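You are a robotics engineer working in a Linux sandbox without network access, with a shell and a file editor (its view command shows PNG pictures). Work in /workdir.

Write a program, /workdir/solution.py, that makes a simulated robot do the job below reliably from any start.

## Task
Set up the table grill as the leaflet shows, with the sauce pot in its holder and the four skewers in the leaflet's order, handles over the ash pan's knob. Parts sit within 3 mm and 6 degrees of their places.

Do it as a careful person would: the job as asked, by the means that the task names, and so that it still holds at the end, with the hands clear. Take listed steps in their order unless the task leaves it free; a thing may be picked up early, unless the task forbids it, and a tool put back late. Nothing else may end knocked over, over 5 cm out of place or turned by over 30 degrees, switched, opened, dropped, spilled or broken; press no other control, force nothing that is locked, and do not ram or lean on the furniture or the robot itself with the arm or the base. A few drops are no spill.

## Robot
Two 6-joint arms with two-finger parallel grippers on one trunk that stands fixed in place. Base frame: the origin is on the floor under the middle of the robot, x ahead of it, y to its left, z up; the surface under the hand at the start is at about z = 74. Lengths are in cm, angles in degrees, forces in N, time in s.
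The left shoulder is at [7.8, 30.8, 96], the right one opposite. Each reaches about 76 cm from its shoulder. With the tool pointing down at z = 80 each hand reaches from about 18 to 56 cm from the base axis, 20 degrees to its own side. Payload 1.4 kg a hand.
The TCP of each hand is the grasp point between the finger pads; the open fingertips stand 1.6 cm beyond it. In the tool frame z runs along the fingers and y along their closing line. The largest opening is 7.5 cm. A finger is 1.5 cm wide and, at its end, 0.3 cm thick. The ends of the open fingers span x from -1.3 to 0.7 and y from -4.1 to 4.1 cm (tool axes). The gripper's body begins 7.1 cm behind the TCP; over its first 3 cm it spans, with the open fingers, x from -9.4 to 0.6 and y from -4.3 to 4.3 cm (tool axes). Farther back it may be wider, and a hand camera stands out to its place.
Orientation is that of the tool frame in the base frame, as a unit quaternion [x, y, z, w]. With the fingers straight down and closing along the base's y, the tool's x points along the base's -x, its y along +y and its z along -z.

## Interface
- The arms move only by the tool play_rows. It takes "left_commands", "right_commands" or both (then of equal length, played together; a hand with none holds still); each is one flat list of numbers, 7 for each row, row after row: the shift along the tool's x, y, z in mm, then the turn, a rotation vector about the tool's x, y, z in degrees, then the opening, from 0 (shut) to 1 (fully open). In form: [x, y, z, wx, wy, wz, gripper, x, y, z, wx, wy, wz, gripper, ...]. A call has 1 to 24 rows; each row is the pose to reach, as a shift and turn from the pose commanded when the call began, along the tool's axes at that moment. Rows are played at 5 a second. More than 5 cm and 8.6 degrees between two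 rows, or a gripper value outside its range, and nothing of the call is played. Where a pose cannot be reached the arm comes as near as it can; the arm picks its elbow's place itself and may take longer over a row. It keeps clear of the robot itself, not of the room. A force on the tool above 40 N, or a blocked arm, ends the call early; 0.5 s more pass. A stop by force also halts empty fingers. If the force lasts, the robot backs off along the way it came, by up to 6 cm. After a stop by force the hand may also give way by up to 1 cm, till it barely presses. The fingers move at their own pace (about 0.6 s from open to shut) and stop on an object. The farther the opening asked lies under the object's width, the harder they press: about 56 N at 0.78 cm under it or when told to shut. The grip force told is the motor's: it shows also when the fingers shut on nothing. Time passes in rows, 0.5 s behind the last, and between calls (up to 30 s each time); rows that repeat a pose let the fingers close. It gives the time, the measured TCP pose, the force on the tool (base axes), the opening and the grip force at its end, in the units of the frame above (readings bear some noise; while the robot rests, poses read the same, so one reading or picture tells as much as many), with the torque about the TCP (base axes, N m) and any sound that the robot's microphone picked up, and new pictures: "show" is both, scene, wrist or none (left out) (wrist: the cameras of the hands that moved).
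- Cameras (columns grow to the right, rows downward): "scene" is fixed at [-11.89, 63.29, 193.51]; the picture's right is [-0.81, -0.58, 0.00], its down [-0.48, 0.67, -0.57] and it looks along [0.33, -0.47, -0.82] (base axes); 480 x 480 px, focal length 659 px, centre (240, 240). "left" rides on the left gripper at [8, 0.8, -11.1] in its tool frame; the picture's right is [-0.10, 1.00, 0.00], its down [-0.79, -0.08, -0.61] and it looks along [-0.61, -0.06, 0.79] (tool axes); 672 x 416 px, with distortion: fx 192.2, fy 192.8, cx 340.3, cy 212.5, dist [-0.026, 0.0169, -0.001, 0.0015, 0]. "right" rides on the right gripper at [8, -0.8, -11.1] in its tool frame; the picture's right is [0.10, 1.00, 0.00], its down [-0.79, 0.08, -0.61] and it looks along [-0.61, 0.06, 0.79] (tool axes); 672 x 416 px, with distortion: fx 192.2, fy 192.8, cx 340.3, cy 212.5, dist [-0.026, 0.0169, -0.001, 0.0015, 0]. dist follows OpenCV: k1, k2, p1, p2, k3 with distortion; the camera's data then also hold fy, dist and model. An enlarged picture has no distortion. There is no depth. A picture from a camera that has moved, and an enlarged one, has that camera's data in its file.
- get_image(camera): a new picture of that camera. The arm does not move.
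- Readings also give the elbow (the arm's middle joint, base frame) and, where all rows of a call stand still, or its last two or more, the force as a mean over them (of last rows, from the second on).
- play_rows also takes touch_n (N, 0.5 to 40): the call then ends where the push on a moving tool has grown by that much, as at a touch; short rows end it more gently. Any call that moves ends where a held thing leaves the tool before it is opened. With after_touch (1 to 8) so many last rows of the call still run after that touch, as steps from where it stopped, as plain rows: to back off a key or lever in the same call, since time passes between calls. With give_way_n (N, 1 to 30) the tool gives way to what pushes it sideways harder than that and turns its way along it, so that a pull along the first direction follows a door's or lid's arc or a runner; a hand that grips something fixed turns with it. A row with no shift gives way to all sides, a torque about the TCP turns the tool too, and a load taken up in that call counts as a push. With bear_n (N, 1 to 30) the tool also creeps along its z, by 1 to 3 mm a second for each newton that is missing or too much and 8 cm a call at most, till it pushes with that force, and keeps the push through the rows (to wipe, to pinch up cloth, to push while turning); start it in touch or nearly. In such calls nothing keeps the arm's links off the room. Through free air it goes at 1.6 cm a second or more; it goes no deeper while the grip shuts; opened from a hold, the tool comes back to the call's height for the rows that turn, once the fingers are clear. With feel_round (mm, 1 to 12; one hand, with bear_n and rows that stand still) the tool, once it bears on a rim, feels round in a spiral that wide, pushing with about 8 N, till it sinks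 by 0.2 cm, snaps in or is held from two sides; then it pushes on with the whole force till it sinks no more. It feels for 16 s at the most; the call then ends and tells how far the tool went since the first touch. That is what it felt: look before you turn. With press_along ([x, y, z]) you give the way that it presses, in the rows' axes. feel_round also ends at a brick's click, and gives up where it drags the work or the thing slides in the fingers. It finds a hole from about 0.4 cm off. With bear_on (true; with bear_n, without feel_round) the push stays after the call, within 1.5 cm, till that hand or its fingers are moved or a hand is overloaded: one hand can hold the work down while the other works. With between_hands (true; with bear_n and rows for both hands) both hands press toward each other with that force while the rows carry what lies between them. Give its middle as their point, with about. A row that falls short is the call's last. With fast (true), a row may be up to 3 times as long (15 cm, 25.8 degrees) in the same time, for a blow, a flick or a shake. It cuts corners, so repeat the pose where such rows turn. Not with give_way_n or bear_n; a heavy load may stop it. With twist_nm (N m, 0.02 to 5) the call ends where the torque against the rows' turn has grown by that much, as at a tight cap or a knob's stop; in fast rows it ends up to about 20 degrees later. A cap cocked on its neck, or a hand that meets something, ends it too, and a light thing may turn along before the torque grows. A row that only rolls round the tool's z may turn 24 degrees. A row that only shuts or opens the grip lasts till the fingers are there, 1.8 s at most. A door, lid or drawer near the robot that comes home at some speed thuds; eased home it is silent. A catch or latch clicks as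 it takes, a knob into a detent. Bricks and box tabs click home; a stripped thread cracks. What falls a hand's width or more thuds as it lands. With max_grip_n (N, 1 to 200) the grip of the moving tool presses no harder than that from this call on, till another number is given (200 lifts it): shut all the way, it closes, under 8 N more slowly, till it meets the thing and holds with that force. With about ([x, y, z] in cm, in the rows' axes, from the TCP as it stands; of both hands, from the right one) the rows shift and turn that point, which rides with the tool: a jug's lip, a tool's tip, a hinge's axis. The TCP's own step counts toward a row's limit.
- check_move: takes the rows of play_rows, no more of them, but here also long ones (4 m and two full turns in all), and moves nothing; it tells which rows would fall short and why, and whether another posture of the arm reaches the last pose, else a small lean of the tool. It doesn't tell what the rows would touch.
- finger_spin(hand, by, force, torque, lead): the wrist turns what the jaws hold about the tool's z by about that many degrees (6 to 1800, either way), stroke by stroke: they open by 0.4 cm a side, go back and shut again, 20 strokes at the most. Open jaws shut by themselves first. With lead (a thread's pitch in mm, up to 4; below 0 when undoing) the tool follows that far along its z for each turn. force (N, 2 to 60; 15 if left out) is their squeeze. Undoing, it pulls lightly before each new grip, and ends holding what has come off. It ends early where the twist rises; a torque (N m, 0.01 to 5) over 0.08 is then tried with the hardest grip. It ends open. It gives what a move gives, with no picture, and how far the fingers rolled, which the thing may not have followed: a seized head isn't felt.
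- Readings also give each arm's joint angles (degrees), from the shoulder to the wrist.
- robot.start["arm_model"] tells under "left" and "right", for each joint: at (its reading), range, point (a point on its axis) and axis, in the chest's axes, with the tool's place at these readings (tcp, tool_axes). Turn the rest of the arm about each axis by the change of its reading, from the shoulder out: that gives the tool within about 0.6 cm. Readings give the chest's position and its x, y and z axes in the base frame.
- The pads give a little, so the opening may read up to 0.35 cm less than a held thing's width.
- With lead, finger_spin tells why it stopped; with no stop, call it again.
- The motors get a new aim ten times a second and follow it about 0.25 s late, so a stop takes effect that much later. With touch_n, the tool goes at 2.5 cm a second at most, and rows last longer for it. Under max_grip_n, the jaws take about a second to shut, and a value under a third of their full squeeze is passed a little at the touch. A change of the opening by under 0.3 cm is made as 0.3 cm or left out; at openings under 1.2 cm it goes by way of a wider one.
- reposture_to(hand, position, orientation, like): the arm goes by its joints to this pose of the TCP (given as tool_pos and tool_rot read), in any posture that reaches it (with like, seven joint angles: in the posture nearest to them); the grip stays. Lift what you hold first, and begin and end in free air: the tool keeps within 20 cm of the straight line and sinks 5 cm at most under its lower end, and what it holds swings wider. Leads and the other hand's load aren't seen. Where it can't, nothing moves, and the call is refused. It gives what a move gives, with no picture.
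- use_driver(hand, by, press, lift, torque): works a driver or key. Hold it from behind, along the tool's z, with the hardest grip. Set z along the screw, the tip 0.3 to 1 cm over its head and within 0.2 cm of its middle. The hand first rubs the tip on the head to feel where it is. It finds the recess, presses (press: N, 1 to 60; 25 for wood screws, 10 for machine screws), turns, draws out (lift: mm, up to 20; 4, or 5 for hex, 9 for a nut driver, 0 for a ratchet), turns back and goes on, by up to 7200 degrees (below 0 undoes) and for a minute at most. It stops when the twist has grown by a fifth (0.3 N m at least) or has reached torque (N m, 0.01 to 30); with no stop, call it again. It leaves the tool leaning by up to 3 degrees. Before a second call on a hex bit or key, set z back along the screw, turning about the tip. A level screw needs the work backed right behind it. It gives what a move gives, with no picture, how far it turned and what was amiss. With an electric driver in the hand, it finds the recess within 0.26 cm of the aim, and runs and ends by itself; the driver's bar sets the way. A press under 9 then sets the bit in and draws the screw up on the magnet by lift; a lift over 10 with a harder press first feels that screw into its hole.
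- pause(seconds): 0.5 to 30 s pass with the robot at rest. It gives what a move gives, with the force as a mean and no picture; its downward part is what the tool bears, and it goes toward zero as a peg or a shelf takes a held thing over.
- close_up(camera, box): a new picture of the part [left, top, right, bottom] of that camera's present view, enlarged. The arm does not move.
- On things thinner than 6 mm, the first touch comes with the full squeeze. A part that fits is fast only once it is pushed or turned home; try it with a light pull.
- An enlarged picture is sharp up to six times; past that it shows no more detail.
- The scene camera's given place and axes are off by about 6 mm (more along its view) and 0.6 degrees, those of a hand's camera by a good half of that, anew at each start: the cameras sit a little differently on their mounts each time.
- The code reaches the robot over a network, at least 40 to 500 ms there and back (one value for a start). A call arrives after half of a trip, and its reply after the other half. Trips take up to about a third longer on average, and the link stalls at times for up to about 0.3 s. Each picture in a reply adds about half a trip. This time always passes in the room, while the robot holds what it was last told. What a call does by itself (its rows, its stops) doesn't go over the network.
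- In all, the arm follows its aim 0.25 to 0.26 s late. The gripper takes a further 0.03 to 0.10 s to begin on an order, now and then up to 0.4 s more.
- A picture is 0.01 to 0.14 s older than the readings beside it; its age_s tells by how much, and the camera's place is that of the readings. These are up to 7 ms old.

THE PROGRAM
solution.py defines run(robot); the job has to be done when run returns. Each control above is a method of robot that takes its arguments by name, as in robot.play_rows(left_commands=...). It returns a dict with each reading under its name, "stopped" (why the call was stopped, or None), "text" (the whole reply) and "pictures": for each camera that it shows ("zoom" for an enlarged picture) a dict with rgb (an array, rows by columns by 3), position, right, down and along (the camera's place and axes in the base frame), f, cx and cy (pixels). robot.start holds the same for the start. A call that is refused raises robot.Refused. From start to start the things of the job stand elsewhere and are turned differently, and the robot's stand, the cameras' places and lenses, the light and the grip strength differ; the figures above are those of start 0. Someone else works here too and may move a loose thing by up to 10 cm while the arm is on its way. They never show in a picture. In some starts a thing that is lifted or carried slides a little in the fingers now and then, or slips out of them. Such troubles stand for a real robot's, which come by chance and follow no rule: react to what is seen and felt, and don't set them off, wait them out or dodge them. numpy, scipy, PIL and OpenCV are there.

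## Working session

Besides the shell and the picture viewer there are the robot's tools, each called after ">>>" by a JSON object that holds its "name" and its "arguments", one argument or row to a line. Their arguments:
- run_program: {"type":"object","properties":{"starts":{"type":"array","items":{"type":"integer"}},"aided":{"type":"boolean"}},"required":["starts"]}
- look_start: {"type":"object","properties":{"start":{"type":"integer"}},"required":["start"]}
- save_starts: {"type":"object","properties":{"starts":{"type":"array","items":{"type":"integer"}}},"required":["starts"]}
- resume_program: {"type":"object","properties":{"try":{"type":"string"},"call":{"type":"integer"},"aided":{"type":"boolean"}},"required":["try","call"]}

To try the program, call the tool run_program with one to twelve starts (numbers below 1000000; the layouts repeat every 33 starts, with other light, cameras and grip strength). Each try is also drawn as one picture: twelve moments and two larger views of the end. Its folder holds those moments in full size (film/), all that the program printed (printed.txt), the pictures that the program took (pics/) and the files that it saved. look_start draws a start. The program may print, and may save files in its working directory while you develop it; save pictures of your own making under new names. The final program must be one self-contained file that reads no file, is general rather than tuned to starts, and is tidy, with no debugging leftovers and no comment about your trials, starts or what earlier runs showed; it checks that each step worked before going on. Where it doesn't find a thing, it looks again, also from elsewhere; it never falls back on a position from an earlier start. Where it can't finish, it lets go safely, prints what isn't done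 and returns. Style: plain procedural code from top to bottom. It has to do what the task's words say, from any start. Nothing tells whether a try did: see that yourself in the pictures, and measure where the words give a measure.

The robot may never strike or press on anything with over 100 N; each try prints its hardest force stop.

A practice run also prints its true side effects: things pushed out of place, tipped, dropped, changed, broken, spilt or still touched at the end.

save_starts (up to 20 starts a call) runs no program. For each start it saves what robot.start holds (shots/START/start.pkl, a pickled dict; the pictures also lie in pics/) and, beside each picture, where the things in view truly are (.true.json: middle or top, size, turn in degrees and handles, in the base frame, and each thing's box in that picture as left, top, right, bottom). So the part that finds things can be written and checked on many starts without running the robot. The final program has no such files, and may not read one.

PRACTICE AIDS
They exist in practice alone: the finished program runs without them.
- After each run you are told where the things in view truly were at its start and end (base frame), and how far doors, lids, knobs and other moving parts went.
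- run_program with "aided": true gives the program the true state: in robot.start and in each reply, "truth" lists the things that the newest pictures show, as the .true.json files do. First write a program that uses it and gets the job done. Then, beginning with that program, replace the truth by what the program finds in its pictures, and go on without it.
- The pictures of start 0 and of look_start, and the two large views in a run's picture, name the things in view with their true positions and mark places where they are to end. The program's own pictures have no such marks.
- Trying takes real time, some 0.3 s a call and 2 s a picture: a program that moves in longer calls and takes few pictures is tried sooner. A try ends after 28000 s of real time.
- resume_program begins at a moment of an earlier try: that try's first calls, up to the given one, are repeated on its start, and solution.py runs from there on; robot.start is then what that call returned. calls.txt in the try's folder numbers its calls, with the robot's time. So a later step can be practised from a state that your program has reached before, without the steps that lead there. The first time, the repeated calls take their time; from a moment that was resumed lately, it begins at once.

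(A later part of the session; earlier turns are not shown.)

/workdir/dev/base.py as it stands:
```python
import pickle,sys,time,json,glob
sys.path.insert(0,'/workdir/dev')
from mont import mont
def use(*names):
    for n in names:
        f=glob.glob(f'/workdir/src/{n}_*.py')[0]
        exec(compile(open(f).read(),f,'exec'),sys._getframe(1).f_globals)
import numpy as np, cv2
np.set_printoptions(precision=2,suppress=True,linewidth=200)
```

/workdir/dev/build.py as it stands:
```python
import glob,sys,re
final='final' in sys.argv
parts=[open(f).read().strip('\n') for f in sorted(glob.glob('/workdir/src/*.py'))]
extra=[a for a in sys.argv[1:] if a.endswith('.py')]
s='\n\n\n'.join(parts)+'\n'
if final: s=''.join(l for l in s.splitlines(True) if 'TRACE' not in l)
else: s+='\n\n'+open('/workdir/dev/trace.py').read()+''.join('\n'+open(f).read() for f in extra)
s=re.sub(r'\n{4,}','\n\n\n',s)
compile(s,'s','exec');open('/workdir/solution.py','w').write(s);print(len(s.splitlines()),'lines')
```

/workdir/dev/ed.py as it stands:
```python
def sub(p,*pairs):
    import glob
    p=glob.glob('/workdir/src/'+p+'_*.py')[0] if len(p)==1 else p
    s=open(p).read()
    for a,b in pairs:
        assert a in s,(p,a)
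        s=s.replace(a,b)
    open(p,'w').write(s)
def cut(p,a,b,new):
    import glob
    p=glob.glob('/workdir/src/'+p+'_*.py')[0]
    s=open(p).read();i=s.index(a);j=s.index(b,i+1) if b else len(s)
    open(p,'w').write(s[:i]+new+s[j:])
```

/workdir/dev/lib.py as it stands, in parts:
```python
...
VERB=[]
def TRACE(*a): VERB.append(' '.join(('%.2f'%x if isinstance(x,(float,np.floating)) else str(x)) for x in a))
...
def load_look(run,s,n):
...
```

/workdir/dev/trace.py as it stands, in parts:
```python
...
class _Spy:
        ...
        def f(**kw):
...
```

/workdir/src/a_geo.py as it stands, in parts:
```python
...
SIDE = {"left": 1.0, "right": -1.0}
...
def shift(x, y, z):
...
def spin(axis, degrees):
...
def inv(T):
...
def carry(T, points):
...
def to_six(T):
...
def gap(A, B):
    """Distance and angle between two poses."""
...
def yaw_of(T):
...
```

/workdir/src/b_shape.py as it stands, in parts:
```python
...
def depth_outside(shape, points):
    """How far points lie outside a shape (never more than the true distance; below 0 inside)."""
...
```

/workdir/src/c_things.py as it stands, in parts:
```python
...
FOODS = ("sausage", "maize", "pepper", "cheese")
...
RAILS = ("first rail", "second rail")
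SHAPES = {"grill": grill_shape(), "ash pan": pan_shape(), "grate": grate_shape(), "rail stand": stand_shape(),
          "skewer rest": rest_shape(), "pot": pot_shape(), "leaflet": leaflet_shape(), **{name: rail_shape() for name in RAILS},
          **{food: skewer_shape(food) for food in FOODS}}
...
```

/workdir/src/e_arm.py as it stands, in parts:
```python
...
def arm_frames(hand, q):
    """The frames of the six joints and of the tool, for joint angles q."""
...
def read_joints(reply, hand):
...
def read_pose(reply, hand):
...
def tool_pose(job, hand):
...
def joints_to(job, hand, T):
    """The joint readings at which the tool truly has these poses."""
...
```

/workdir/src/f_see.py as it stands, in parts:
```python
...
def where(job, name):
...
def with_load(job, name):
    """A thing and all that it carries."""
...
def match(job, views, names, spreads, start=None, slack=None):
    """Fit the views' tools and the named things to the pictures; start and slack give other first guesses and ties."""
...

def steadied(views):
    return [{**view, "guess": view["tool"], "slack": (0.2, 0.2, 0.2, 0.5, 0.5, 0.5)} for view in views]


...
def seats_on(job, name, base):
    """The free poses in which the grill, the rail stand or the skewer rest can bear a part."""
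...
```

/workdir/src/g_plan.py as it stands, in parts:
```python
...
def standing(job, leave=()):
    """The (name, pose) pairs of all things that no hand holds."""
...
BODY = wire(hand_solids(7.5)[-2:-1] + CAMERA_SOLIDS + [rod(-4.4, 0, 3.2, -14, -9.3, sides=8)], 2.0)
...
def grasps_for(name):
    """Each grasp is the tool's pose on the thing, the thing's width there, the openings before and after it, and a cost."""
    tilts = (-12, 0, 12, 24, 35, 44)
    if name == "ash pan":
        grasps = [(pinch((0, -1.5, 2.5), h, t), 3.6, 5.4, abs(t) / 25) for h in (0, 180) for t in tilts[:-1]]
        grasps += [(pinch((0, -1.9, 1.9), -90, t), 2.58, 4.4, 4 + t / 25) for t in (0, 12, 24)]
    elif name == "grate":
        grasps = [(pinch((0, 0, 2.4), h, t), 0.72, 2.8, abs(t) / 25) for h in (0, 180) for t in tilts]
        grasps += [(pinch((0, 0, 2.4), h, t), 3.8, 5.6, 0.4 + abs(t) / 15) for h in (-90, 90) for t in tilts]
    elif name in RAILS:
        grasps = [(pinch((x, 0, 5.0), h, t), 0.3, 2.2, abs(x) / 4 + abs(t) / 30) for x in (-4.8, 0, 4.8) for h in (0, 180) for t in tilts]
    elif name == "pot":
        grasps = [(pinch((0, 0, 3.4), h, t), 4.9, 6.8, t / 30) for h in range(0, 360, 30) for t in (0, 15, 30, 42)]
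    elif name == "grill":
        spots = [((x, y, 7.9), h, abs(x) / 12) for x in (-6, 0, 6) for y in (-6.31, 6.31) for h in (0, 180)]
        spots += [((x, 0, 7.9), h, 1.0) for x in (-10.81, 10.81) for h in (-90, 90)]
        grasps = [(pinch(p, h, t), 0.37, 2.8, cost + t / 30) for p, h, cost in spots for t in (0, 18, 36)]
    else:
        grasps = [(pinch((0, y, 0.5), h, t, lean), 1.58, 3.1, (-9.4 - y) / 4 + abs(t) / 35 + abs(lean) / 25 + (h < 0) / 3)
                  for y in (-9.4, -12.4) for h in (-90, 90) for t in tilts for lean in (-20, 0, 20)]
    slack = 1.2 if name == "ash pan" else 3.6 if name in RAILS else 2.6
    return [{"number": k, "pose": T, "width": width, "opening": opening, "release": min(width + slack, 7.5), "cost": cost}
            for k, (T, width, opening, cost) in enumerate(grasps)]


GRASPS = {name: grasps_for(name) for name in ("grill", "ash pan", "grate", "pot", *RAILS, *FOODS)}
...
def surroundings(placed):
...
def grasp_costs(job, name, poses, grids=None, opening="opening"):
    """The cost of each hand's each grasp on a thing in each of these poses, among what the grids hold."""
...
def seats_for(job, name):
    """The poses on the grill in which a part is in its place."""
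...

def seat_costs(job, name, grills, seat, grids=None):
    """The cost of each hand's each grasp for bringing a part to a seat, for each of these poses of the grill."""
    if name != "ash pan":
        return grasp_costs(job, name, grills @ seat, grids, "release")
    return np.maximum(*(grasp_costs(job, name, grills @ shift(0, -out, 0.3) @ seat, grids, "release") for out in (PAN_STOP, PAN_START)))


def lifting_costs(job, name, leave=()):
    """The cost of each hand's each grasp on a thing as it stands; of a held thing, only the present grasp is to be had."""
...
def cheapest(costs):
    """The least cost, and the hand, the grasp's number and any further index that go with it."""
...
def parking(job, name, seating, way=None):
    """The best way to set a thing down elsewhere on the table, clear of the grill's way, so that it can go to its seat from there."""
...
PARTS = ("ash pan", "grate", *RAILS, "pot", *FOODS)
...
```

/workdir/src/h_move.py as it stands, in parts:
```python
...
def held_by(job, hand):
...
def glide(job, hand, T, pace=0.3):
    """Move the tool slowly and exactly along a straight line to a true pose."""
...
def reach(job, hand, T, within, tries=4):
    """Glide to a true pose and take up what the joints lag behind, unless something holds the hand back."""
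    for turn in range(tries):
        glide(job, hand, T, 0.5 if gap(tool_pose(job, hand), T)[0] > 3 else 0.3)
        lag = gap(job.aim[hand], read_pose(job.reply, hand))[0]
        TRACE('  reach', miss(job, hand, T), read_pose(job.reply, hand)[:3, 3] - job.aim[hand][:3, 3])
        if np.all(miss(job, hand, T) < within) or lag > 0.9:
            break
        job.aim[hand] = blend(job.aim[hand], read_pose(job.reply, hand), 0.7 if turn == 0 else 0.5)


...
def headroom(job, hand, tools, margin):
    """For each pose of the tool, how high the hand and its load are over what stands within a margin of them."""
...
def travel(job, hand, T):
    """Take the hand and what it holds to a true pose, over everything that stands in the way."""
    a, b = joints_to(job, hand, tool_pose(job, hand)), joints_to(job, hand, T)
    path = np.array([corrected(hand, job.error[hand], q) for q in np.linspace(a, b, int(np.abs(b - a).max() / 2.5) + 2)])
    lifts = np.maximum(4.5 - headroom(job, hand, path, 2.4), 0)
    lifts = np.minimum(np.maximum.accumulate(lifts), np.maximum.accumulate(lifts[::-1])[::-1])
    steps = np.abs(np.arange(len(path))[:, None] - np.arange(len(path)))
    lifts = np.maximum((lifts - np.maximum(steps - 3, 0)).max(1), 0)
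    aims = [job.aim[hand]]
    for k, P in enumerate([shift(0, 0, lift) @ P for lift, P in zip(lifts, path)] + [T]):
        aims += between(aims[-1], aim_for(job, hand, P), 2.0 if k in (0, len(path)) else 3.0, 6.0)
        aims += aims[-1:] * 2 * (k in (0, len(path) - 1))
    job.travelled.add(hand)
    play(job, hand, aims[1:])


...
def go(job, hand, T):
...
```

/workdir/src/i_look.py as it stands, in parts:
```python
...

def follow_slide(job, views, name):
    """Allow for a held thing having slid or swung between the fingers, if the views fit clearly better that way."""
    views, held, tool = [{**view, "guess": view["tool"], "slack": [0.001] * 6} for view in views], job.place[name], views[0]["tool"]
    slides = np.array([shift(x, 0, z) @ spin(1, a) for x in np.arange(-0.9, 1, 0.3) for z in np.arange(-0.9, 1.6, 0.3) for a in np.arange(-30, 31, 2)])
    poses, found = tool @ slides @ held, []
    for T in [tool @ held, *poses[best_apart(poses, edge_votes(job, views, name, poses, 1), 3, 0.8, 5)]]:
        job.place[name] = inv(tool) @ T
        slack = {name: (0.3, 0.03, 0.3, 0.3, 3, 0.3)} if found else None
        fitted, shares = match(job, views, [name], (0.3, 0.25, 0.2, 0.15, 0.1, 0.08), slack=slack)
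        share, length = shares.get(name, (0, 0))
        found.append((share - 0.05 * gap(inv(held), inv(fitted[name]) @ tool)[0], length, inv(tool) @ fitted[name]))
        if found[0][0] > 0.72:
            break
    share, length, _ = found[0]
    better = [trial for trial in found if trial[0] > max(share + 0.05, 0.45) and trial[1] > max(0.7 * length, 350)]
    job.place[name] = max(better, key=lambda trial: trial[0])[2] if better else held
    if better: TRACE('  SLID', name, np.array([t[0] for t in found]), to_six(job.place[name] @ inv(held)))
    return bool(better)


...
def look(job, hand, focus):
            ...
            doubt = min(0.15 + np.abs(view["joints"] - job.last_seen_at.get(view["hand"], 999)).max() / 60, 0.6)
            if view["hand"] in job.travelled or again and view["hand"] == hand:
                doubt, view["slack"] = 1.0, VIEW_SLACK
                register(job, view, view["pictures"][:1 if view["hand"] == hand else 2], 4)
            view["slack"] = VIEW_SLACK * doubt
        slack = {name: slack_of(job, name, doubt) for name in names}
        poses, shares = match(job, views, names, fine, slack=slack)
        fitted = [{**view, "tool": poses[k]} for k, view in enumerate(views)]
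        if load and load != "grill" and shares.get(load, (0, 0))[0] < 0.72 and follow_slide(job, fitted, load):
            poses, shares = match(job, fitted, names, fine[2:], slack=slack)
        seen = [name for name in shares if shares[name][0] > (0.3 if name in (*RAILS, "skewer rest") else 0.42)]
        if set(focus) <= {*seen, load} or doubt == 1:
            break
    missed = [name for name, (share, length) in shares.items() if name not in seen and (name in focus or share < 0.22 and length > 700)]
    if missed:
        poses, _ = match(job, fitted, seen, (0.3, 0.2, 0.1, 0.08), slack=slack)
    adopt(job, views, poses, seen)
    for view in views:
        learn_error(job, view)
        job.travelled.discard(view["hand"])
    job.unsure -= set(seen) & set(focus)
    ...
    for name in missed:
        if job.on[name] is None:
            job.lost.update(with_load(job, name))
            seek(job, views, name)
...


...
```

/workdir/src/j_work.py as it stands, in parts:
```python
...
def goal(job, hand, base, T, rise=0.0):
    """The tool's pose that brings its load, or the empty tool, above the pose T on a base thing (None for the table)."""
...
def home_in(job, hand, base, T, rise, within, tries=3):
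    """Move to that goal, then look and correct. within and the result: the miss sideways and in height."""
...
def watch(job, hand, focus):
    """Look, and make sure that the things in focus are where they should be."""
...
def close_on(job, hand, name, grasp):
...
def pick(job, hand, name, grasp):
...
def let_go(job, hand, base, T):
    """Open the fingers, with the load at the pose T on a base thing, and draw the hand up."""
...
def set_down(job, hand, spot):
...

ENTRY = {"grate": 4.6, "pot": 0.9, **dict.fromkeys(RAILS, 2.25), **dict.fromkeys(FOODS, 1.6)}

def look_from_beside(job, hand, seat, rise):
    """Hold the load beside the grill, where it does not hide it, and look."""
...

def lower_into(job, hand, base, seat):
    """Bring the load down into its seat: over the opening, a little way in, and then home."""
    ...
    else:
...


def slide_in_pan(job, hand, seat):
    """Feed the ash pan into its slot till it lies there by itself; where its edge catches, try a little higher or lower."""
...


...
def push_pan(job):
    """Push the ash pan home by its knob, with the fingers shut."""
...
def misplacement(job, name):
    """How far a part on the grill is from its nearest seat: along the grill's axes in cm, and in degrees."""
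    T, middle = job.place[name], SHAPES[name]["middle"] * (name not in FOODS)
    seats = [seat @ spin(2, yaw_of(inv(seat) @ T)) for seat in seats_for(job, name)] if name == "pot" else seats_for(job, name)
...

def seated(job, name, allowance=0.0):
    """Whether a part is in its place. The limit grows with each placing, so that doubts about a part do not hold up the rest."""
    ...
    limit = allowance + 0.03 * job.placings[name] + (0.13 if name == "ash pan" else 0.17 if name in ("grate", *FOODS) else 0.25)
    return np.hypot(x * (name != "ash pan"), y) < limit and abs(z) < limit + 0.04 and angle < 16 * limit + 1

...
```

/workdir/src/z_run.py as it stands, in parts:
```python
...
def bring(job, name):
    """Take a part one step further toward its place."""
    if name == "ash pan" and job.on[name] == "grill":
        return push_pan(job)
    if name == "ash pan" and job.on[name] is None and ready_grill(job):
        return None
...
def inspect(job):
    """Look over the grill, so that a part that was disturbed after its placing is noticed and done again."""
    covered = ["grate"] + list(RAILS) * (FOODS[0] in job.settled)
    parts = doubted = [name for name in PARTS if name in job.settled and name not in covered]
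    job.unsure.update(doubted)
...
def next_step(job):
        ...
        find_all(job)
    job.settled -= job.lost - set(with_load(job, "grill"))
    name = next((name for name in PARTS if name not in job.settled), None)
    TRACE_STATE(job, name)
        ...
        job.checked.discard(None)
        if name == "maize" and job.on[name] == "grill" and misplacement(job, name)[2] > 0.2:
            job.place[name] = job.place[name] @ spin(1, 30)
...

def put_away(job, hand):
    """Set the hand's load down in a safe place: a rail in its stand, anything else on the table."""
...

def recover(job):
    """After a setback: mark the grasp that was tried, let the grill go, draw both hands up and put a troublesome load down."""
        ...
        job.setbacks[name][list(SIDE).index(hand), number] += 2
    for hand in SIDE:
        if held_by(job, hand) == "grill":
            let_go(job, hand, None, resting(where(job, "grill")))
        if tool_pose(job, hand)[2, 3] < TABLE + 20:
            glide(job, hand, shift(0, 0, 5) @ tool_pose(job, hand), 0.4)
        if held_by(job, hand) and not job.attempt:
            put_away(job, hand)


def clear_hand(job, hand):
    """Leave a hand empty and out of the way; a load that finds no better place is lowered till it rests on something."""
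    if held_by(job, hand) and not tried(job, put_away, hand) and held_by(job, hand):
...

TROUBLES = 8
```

```bash
cd /workdir/dev; grep -v register /workdir/runs/026_start2/trace.txt | awk '{c=substr($1,2)+0; if(c>=243&&c<=321)print}' | sed 's/look.*| grate/look/' | cut -c1-150
```

```text
[243 627 581] closed grate 0.77 [-0.02 -0.05  0.05  0.16 -0.14  0.1 ]
[252 646 605] look true [ -1.24 -10.84  11.3 ] err [ 0.02 -0.1   0.16] yaw -0.4 tilt 4 est 4.1
[254 658 614]   reach [0.8 1.5] [-0.58  0.44 -1.09]
[257 658 618] look true [-0.69 -0.2  10.6 ] err [-0.05  0.05  0.08] yaw 0.1 tilt 2 est 2.4
[257 658 618] home grill grate 5.60 [0.76 1.5 ]
[258 665 624]   reach [0.38 0.86] [-0.27  0.19  0.71]
[259 669 628]   reach [0.48 2.01] [-0.42  0.05 -1.72]
[262 669 630] look true [-0.29 -0.32  8.  ] err [-0.04  0.1   0.07] yaw -0.0 tilt 3 est 2.9
[262 669 631] home grill grate 3.60 [0.42 2.19]
[263 675 635]   reach [0.39 2.14] [-0.27  0.19 -1.86]
[266 675 638] look true [-0.29 -0.32  9.8 ] err [-0.03  0.09  0.08] yaw 0.1 tilt 1 est 1.4
[266 675 638] home grill grate 5.60 [0.41 2.13]
[267 682 643]   reach [0.45 1.88] [-0.34  0.18 -1.57]
[270 682 646] look true [-0.29 -0.32  8.3 ] err [-0.04  0.11  0.  ] yaw 0.1 tilt 2 est 1.8
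[270 682 646] home grill grate 3.60 [0.4  1.77]
[271 688 650]   reach [0.37 2.36] [-0.29  0.12 -2.09]
[274 688 654] look true [-0.38 -0.27  9.6 ] err [0.01 0.04 0.02] yaw 0.0 tilt 1 est 1.7
[274 688 654] home grill grate 5.60 [0.44 2.44]
[275 695 659]   reach [0.46 1.97] [-0.36  0.18 -1.68]
[278 695 662] look true [-0.38 -0.27  8.1 ] err [0.01 0.05 0.04] yaw 0.0 tilt 2 est 1.8
[278 695 662] home grill grate 3.60 [0.44 1.95]
[279 702 666]   reach [0.44 2.32] [-0.36  0.13 -2.03]
[282 702 669] look true [-0.38 -0.27  9.6 ] err [0.01 0.04 0.11] yaw 0.0 tilt 1 est 1.7
[282 702 669] home grill grate 5.60 [0.44 2.37]
[283 708 674]   reach [0.4  1.73] [-0.27  0.16 -1.44]
[286 708 677] look true [-0.38 -0.27  8.3 ] err [0.06 0.07 0.03] yaw -0.9 tilt 1 est 1.7
[286 708 677] home grill grate 3.60 [0.39 1.74]
[286 708 677] TROUBLE the grate does not go into its place
[287 716 682] STATE grate
[287 716 682] bring grate 2.88 left 5 True
[292 723 691] look true [ -0.78 -11.23  12.3 ] err [ 0.05 -0.02  0.13] yaw -0.1 tilt 2 est 2.1
[294 734 700]   reach [0.32 0.28] [ 0.01 -0.23  0.12]
[295 738 703]   reach [0.2  0.15] [-0.03 -0.16 -0.1 ]
[296 741 707]   reach [0.16 0.28] [-0.1   0.05 -0.21]
[299 741 710] look true [-0.04  0.1  11.6 ] err [-0.01  0.02  0.09] yaw 0.2 tilt 0 est 0.3
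[299 741 710] home grill grate 5.60 [0.16 0.13]
[300 748 715]   reach [0.14 0.48] [-0.09  0.08 -0.37]
[301 752 718]   reach [0.1  0.23] [-0.06  0.03 -0.17]
[304 752 721] look true [-0.14 -0.07  9.4 ] err [0.02 0.06 0.1 ] yaw -0.2 tilt 0 est 0.5
[304 752 721] home grill grate 3.60 [0.14 0.37]
[305 759 726]   reach [0.11 0.1 ] [ 0.12 -0.02 -0.02]
[306 762 729]   reach [0.17 0.05] [-0.02 -0.15  0.04]
[307 766 732]   reach [0.28 0.34] [ 0.08 -0.24  0.26]
[310 766 734] look true [ 0.31 -0.1   6.7 ] err [-0.05  0.07  0.07] yaw -0.3 tilt 1 est 0.7
[310 766 734] home grill grate 0.30 [0.29 0.41]
[311 771 738]   reach [0.06 0.06] [-0.01 -0.05 -0.02]
[314 771 741] look true [ 0.08 -0.08  6.3 ] err [-0.08  0.05  0.06] yaw -0.0 tilt 0 est 0.3
[314 771 741] home grill grate 0.30 [0.04 0.16]
[321 784 749] look true [ 0.08 -0.08  6.2 ] err [ 0.03 -0.05  0.12] yaw 0.3 tilt 0 est 0.4
[321 784 749] done grate [ 0.11 -0.13  0.15  0.48]
[321 784 749] STATE grate
[321 784 749] STATE first rail
[321 784 749] bring first rail 1.53 left 17 True
```

```bash
cd /workdir/dev; cat > /tmp/a.py <<'E'
from lib import *
job,v,tr=load_look(26,0,36)
print(job.reply['right_joint angles'],job.reply['right_force'],job.reply['right_elbow'],job.reply['right_tool_pos'])
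g=GRASPS['grate'][17]
for r in (7,3.6,0): print(joints_to(job,'right',goal(job,'right','grate',g['pose'],r)))
print(to_six(where(job,'grill')),to_six(where(job,'grate')),to_six(tool_pose(job,'left')))
print([f[:3,3].round(1) for f in arm_frames('right',read_joints(job.reply,'right'))])
E
./py /tmp/a.py; ls /workdir/runs/026_start0/film
```

```text
[35.9, 69.0, 0.0, 34.8, 28.3, 104.0, 18.0] [-5.4, -4.3, -1.2] [27.61, -14.4, 105.48] [61.69, 6.98, 86.38]
[ 35.68  76.55  20.55  35.75 104.2   18.29]
[ 35.68  76.17  29.05  27.63 104.2   18.29]
[ 35.68  78.89  31.76  22.2  104.2   18.29]
[  35.32    2.36   73.99    0.01    0.04 -108.82] [ 62.14   5.28  74.    -0.    -0.01 100.49] [ 24.29  46.38 101.92  24.32 138.39  -8.7 ]
[array([  6., -30.,  96.]), array([  7.6, -28.8,  96. ]), array([ 27.6, -14.4, 105.5]), array([ 48. ,   0.4, 105.4]), array([ 52.5,   3.6, 100.5]), array([ 52.5,   3.6, 100.5]), array([61.7,  7. , 86.3])]
00_0s.png
01_43s.png
02_103s.png
03_154s.png
04_230s.png
05_329s.png
06_414s.png
07_569s.png
08_788s.png
09_1035s.png
10_1155s.png
11_1318s.png
```

```bash
cd /workdir/dev; cp -r ../src src_bak4; cat > /tmp/e.py <<'E'
from ed import *
sub('g',('''    slack = 1.2 if name == "ash pan" else 3.6 if name in RAILS else 2.6
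''','''    grasps = [grasp for grasp in grasps if depth_outside(SHAPES[name], carry(grasp[0], BODY)).min() > 1.2]
    slack = 1.2 if name == "ash pan" else 3.6 if name in RAILS else 2.6
'''),
('''def seat_costs(''','''def nearest_seat(job, name):
    """The seat that a part on the grill is closest to."""
    T = job.place[name]
    seats = [seat @ spin(2, yaw_of(inv(seat) @ T)) for seat in seats_for(job, name)] if name == "pot" else seats_for(job, name)
    return min(seats, key=lambda seat: np.dot(gap(seat, T), (1, 0.05)))


def seat_costs('''))
sub('h',('''        lag = gap(job.aim[hand], read_pose(job.reply, hand))[0]
''','''        lag = read_pose(job.reply, hand)[:3, 3] - job.aim[hand][:3, 3]
'''),('''or lag > 0.9:''','''or np.linalg.norm([lag[0], lag[1], max(lag[2], lag[2] * -0.2)]) > 0.9:'''),
('''    lifts = np.maximum(4.5 - headroom(job, hand, path, 2.4), 0)''','''    lifts = np.maximum((6.0 if held_by(job, hand) in FOODS else 4.5) - headroom(job, hand, path, 2.4), 0)'''))
sub('i',('''def follow_slide(job, views, name):
    """Allow for a held thing having slid or swung between the fingers, if the views fit clearly better that way."""
    views, held, tool = [{**view, "guess": view["tool"], "slack": [0.001] * 6} for view in views], job.place[name], views[0]["tool"]
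''','''def follow_lean(job, views, name, share):
    """Allow for a rail leaning in the grill's sockets, or standing upright again, if the views fit clearly better that way."""
    seat, found = nearest_seat(job, name), [(max(share + 0.1, 0.42), job.place[name])]
    for angle, handicap in ((0, 0), (-7.5, 0.05), (7.5, 0.05)):
        job.place[name] = seat @ shift(0, 0, 1.1) @ spin(0, angle) @ shift(0, 0, -1.1)
        poses, shares = match(job, steadied(views, 0.005), [name], (0.2, 0.15, 0.1, 0.08), slack={name: (0.1, 0.08, 0.05, 1.5, 0.1, 0.4)})
        found.append((shares.get(name, [0])[0] - handicap, inv(poses["grill"]) @ poses[name]))
    best, job.place[name] = max(found, key=lambda trial: trial[0])
    if best > found[0][0]: TRACE('  LEAN', name, np.array([t[0] for t in found]), to_six(inv(seat) @ job.place[name]))
    return best > found[0][0]


def follow_slide(job, views, name):
    """Allow for a held thing having slid or swung between the fingers, if the views fit clearly better that way."""
    views, held, tool = steadied(views, 0.005), job.place[name], views[0]["tool"]
'''),
('''        if load and load != "grill" and shares.get(load, (0, 0))[0] < 0.72 and follow_slide(job, fitted, load):
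            poses''','''        changed = [follow_lean(job, fitted, name, shares[name][0]) for name in RAILS
                   if job.on.get(name) == "grill" and load != "grill" and name in shares and shares[name][0] < 0.55 and shares[name][1] > 600]
        if load and load != "grill" and shares.get(load, (0, 0))[0] < 0.72:
            changed.append(follow_slide(job, fitted, load))
        if any(changed):
            poses'''),
('''        if job.on[name] is None:
            job.lost.update''','''        if job.on[name] is None or name in focus and job.on[name] in ("rail stand", "skewer rest"):
            job.lost.update'''))
sub('f',('''def steadied(views):
    return [{**view, "guess": view["tool"], "slack": (0.2, 0.2, 0.2, 0.5, 0.5, 0.5)} for view in views]''',
'''def steadied(views, doubt=1.0):
    return [{**view, "guess": view["tool"], "slack": np.repeat([0.2, 0.5], 3) * doubt} for view in views]'''))
cut('j','def lower_into(','def slide_in_pan','''def put_home(job, hand, base, seat):
    """Centre the load, which is in its opening, just over its seat and let it go. Returns whether it got there."""
    name = held_by(job, hand)
    if name != "pot" and home_in(job, hand, base, seat, 0.5 if name in FOODS else 0.3, (0.25 if name in RAILS else 0.14, 0.3), 4)[1] > 0.6:
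        return False
    if name in ("pot", *RAILS):
        glide(job, hand, goal(job, hand, base, seat, -0.15), 0.15)
    let_go(job, hand, base, seat)
    return True


def lower_into(job, hand, base, seat):
    """Bring the load down into its seat: over the opening, a little way in, and then home."""
    name = held_by(job, hand)
    if name == "grate":
        look_from_beside(job, hand, seat, ENTRY[name] + 3.5)
    else:
        go(job, hand, goal(job, hand, base, seat, ENTRY[name] + (6 if name in FOODS else 4)))
        watch(job, hand, [base, name])
    for _ in range(4):
        home_in(job, hand, base, seat, ENTRY[name] + 1.0, (0.2, 0.5))
        if home_in(job, hand, base, seat, max(ENTRY[name] - 1.0, 0), (0.5, 0.55), 1)[1] < 0.55 and put_home(job, hand, base, seat):
            return
    raise RuntimeError(f"the {name} does not go into its place")


def straighten(job, name):
    """Grasp a part that is nearly in its place and set it right there."""
    seat, (cost, hand, k) = nearest_seat(job, name), cheapest(lifting_costs(job, name))
    if not np.isfinite(cost):
        raise RuntimeError(f"the {name} cannot be grasped")
    close_on(job, hand, name, GRASPS[name][k])
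    if not put_home(job, hand, "grill", seat):
        raise RuntimeError(f"the {name} does not go into its place")


def rack_costs(job, name):
    """The rack of a rail or skewer, its free seats, and the cost of each hand's each grasp for setting the part in each."""
    rack = "rail stand" if name in RAILS else "skewer rest"
    seats = np.array(seats_on(job, name, rack))
    return rack, seats, grasp_costs(job, name, where(job, rack) @ seats, surroundings(standing(job, [name])), "release")


def put_away(job, hand):
    """Set the hand's load down in a safe place: in its rack if it has one, or else on the table."""
    name = held_by(job, hand)
    if name in (*RAILS, *FOODS):
        rack, seats, costs = rack_costs(job, name)
        costs = costs[list(SIDE).index(hand), job.grasp[hand]["number"]]
        if np.isfinite(costs.min()) or name in RAILS:
            return lower_into(job, hand, rack, seats[costs.argmin()])
    cost, _, _, spot = parking(job, name, np.zeros(job.setbacks[name].shape + (1,)))
    if not np.isfinite(cost):
        raise RuntimeError(f"there is no room to set the {name} down")
    return set_down(job, hand, spot)


def take_off(job, name):
    """Take a skewer off the grill again."""
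    cost, hand, k = cheapest(lifting_costs(job, name) + np.minimum(rack_costs(job, name)[2].min(2), 10))
    if not np.isfinite(cost):
        raise RuntimeError(f"the {name} cannot be grasped")
    job.settled.discard(name)
    pick(job, hand, name, GRASPS[name][k])
    put_away(job, hand)


''')
sub('j',('"pot": 0.9, **dict.fromkeys(RAILS, 2.25), **dict.fromkeys(FOODS, 1.6)}','"pot": 0.9, **dict.fromkeys(RAILS, 2.25), **dict.fromkeys(FOODS, 1.9)}'))
cut('j','    T, middle = job.place[name], SHAPES','def seated','''    T, seat, middle = job.place[name], nearest_seat(job, name), SHAPES[name]["middle"] * (name not in FOODS)
    return np.r_[carry(T, middle) - carry(seat, middle), gap(seat, T)[1]]


''')
sub('j',('''    return np.hypot(x * (name != "ash pan"), y) < limit and abs(z) < limit + 0.04 and angle < 16 * limit + 1''',
'''    return np.hypot(x * (name != "ash pan"), y) < limit and abs(z) < limit + 0.06 and angle < 4.5 + 0.3 * job.placings[name]'''))
cut('z','def put_away','def recover','')
sub('z',('''    if name == "ash pan" and job.on[name] == "grill":
        return push_pan(job)
''','''    for hand in SIDE:
        if held_by(job, hand) not in (None, name):
            return put_away(job, hand)
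    for food in FOODS[::-1]:
        if job.on[food] == "grill" and name in RAILS:
            return take_off(job, food)
    if name == "ash pan" and job.on[name] == "grill":
        return push_pan(job)
    if job.on[name] == "grill" and np.all(np.abs(misplacement(job, name)) < (0.8, 0.8, 0.5, 40)) and job.placings[name] % 3:
        return straighten(job, name)
'''),
('''    job.settled -= job.lost - set(with_load(job, "grill"))
''','''    job.settled -= job.lost - set(with_load(job, "grill")) | {name for name in RAILS if not seated(job, name, 0.2) and "grill" not in job.lost}
'''),
('''    covered = ["grate"] + list(RAILS) * (FOODS[0] in job.settled)
    parts = doubted = [name for name in PARTS if name in job.settled and name not in covered]''',
'''    covered = ["grate"] + list(RAILS) * (FOODS[0] in job.settled)
    parts = doubted = [name for name in PARTS if name in job.settled and name not in covered]'''),
('misplacement(job, name)[2] > 0.2:','misplacement(job, name)[2] > 0.28:'))
E
./py /tmp/e.py; cat > /tmp/a.py <<'E'
from lib import *
print({k:len(v) for k,v in GRASPS.items()})
E
./py /tmp/a.py; grep -h "done \(maize\|saus\|pepp\|chee\)" ../runs/026*/trace.txt | cut -d] -f2-
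```

```text
{'grill': 48, 'ash pan': 13, 'grate': 24, 'pot': 48, 'first rail': 34, 'second rail': 34, 'sausage': 67, 'maize': 67, 'pepper': 66, 'cheese': 67}
 done sausage [-0.03  0.05  0.17  0.5 ]
 done maize [-0.03  0.09  0.21  0.45]
 done pepper [0.1  0.07 0.07 0.4 ]
 done cheese [-0.03  0.14  0.2   0.53]
 done sausage [0.02 0.   0.16 0.33]
 done maize [ 0.02 -0.09  0.19  0.22]
 done pepper [0.08 0.01 0.11 0.71]
 done cheese [-0.01  0.01  0.17  0.72]
 done sausage [0.08 0.01 0.14 0.18]
 done maize [0.02 0.01 0.19 0.27]
 done pepper [-0.04  0.03  0.12  0.69]
 done cheese [ 0.03 -0.09  0.19  0.8 ]
 done sausage [-0.   -0.03  0.21  0.39]
 done sausage [-0.01  0.03  0.16  0.29]
 done maize [-0.01  0.09  0.18  0.43]
 done pepper [-0.03  0.05  0.17  0.22]
 done cheese [ 0.06 -0.05  0.16  0.94]
 done sausage [-0.06  0.07  0.15  0.67]
 done maize None
 done maize [-0.09  0.07  0.38  0.49]
 done maize [-0.07  0.05  0.22  0.75]
 done pepper [-0.13  0.01  0.05  0.68]
 done cheese [-0.05  0.01  0.18  0.49]
```

```bash
cd /workdir/dev; grep -n "11.66" ../src/*; cat > /tmp/e.py <<'E'
from ed import *
sub('f',('11.66','11.8'));sub('g',('11.66','11.8'))
sub('j',('0.5 if name in FOODS else 0.3','0.35'),('dict.fromkeys(FOODS, 1.9)','dict.fromkeys(FOODS, 1.8)'),
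('abs(z) < limit + 0.06 and angle < 4.5 + 0.3 * job.placings[name]','abs(z) < limit + (-0.05 if name == "maize" else 0.06) and angle < 3.5 + 1.5 * job.placings[name]'))
sub('z',('misplacement(job, name)[2] > 0.28:','misplacement(job, name)[2] > 0.15:'),('TROUBLES = 8','TROUBLES = 12'))
E
./py /tmp/e.py; cd ..; python3 dev/build.py; cat > /tmp/t.py <<'E'
from lib import *
for s,n in ((28,100),(28,137),(0,104),(2,81)):
    job,v,tr=load_look(26,s,n); views=[v]+v['more']
    poses,shares=match(job,steadied(views,0.01),list(RAILS),(0.1,))
    print(shares,[follow_lean(job,views,r,shares[r][0]) for r in RAILS],[misplacement(job,r) for r in RAILS],[seated(job,r,0.2) for r in RAILS],VERB[-1:])
    for f in FOODS:
        if job.on[f]=='grill':
            c=lifting_costs(job,f)+np.minimum(rack_costs(job,f)[2].min(2),10); print(f,cheapest(c))
    print([cheapest(lifting_costs(job,r,FOODS)) for r in RAILS])
E
dev/py /tmp/t.py
```

```text
../src/f_see.py:270:             ("skewer", "grill"): [shift(x, 0, 11.66) for x in SLOTS],
../src/g_plan.py:132:        return [shift(SLOTS[job.order.index(name)], 0, 11.66)]
2211 lines
{'first rail': (np.float64(0.6884993435765784), np.float64(3315.6571288645814)), 'second rail': (np.float64(0.2660755107041749), np.float64(1605.0112292357778))} [np.False_, np.True_] [array([0.01, 0.03, 0.05, 0.37]), array([ 0.  , -0.27, -0.02,  7.97])] [np.True_, np.False_] ['  LEAN second rail [0.42 0.37 0.18 0.58] [ 0.    0.15  0.01  7.97  0.01 -0.  ]']Traceback (most recent call last):
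  File "/tmp/t.py", line 8, in <module>
    c=lifting_costs(job,f)+np.minimum(rack_costs(job,f)[2].min(2),10); print(f,cheapest(c))
      ~~~~~~~~~~~~~^^^^^^^
  File "/workdir/src/g_plan.py", line 154, in lifting_costs
    return grasp_costs(job, name, where(job, name)[None], surroundings(standing(job, [name, *leave])))[..., 0] + job.setbacks[name]
           ~~~~~~~~~~~~~~~~~~~~~~~~~~~~~~~~~~~~~~~~~~~~~~~~~~~~~~~~~~~~~~~~~~~~~~~~~~~~~~~~~~~~~~~~~~~~~~~~~~~~^~~~~~~~~~~~~~~~~~~~
ValueError: operands could not be broadcast together with shapes (2,67) (2,72) 
```

```bash
cd /workdir; sed -i 's/^    job,v,tr=load_look(26,s,n); views/    job,v,tr=load_look(26,s,n); job.setbacks={k:np.zeros((2,len(g))) for k,g in GRASPS.items()}; views/' /tmp/t.py; dev/py /tmp/t.py | sed 's/np.float64//g; s/array//g' | cut -c1-330
```

```text
{'first rail': ((0.6884993435765784), (3315.6571288645814)), 'second rail': ((0.2660755107041749), (1605.0112292357778))} [np.False_, np.True_] [([0.01, 0.03, 0.05, 0.37]), ([ 0.  , -0.27, -0.02,  7.97])] [np.True_, np.False_] ['  LEAN second rail [0.42 0.37 0.18 0.58] [ 0.    0.15  0.01  7.97  0.01 -0.  ]']
sausage ((1.361940928867885), 'right', np.int64(24))
[((0.2478349092377959), 'left', np.int64(13)), ((0.4154720509821255), 'left', np.int64(14))]
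{'first rail': ((0.6953615681645183), (3083.169216122032)), 'second rail': ((0.27473889905012616), (1537.2823456051542))} [np.False_, np.True_] [([-0.04, -0.02,  0.05,  0.48]), ([-0.  , -0.26, -0.  ,  7.89])] [np.True_, np.False_] ['  LEAN second rail [0.42 0.29 0.13 0.49] [-0.    0.15  0.03  7.89  0.01 -0.02]']
sausage ((1.4246354784284319), 'right', np.int64(24))
maize ((0.39652420223238893), 'right', np.int64(23))
pepper ((0.34285714285714286), 'right', np.int64(22))
cheese ((0.34285714285714286), 'right', np.int64(23))
[((0.203415677530711), 'left', np.int64(13)), ((0.40127770510863664), 'left', np.int64(14))]
{'first rail': ((0.7060507020236975), (3106.0326955669952)), 'second rail': ((0.6433690340089252), (1180.7341314279024))} [np.False_, np.False_] [([-0.01,  0.02,  0.08,  0.13]), ([0.01, 0.11, 0.03, 1.35])] [np.True_, np.True_] ['  LEAN second rail [0.42 0.29 0.13 0.49] [-0.    0.15  0.03  7.89  0.01 -0.02]']
sausage ((0.8), 'right', np.int64(21))
maize ((0.0), 'right', np.int64(20))
pepper ((0.0), 'right', np.int64(19))
cheese ((0.0), 'right', np.int64(20))
[((0.0), 'left', np.int64(18)), ((0.2), 'left', np.int64(17))]
{'first rail': ((0.845890445293511), (2773.173778383745)), 'second rail': ((0.5605237662145037), (795.1241701198726))} [np.False_, np.True_] [([ 0.09, -0.04,  0.13,  0.59]), ([ 0.  , -0.07,  0.01,  1.27])] [np.True_, np.True_] ['  LEAN second rail [0.66 0.67 0.39 0.62] [ 0.   -0.    0.01  1.27 -0.   -0.  ]']
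sausage ((0.30363001667791234), 'right', np.int64(20))
[((0.0), 'right', np.int64(12)), ((0.5478768433194972), 'right', np.int64(17))]
```

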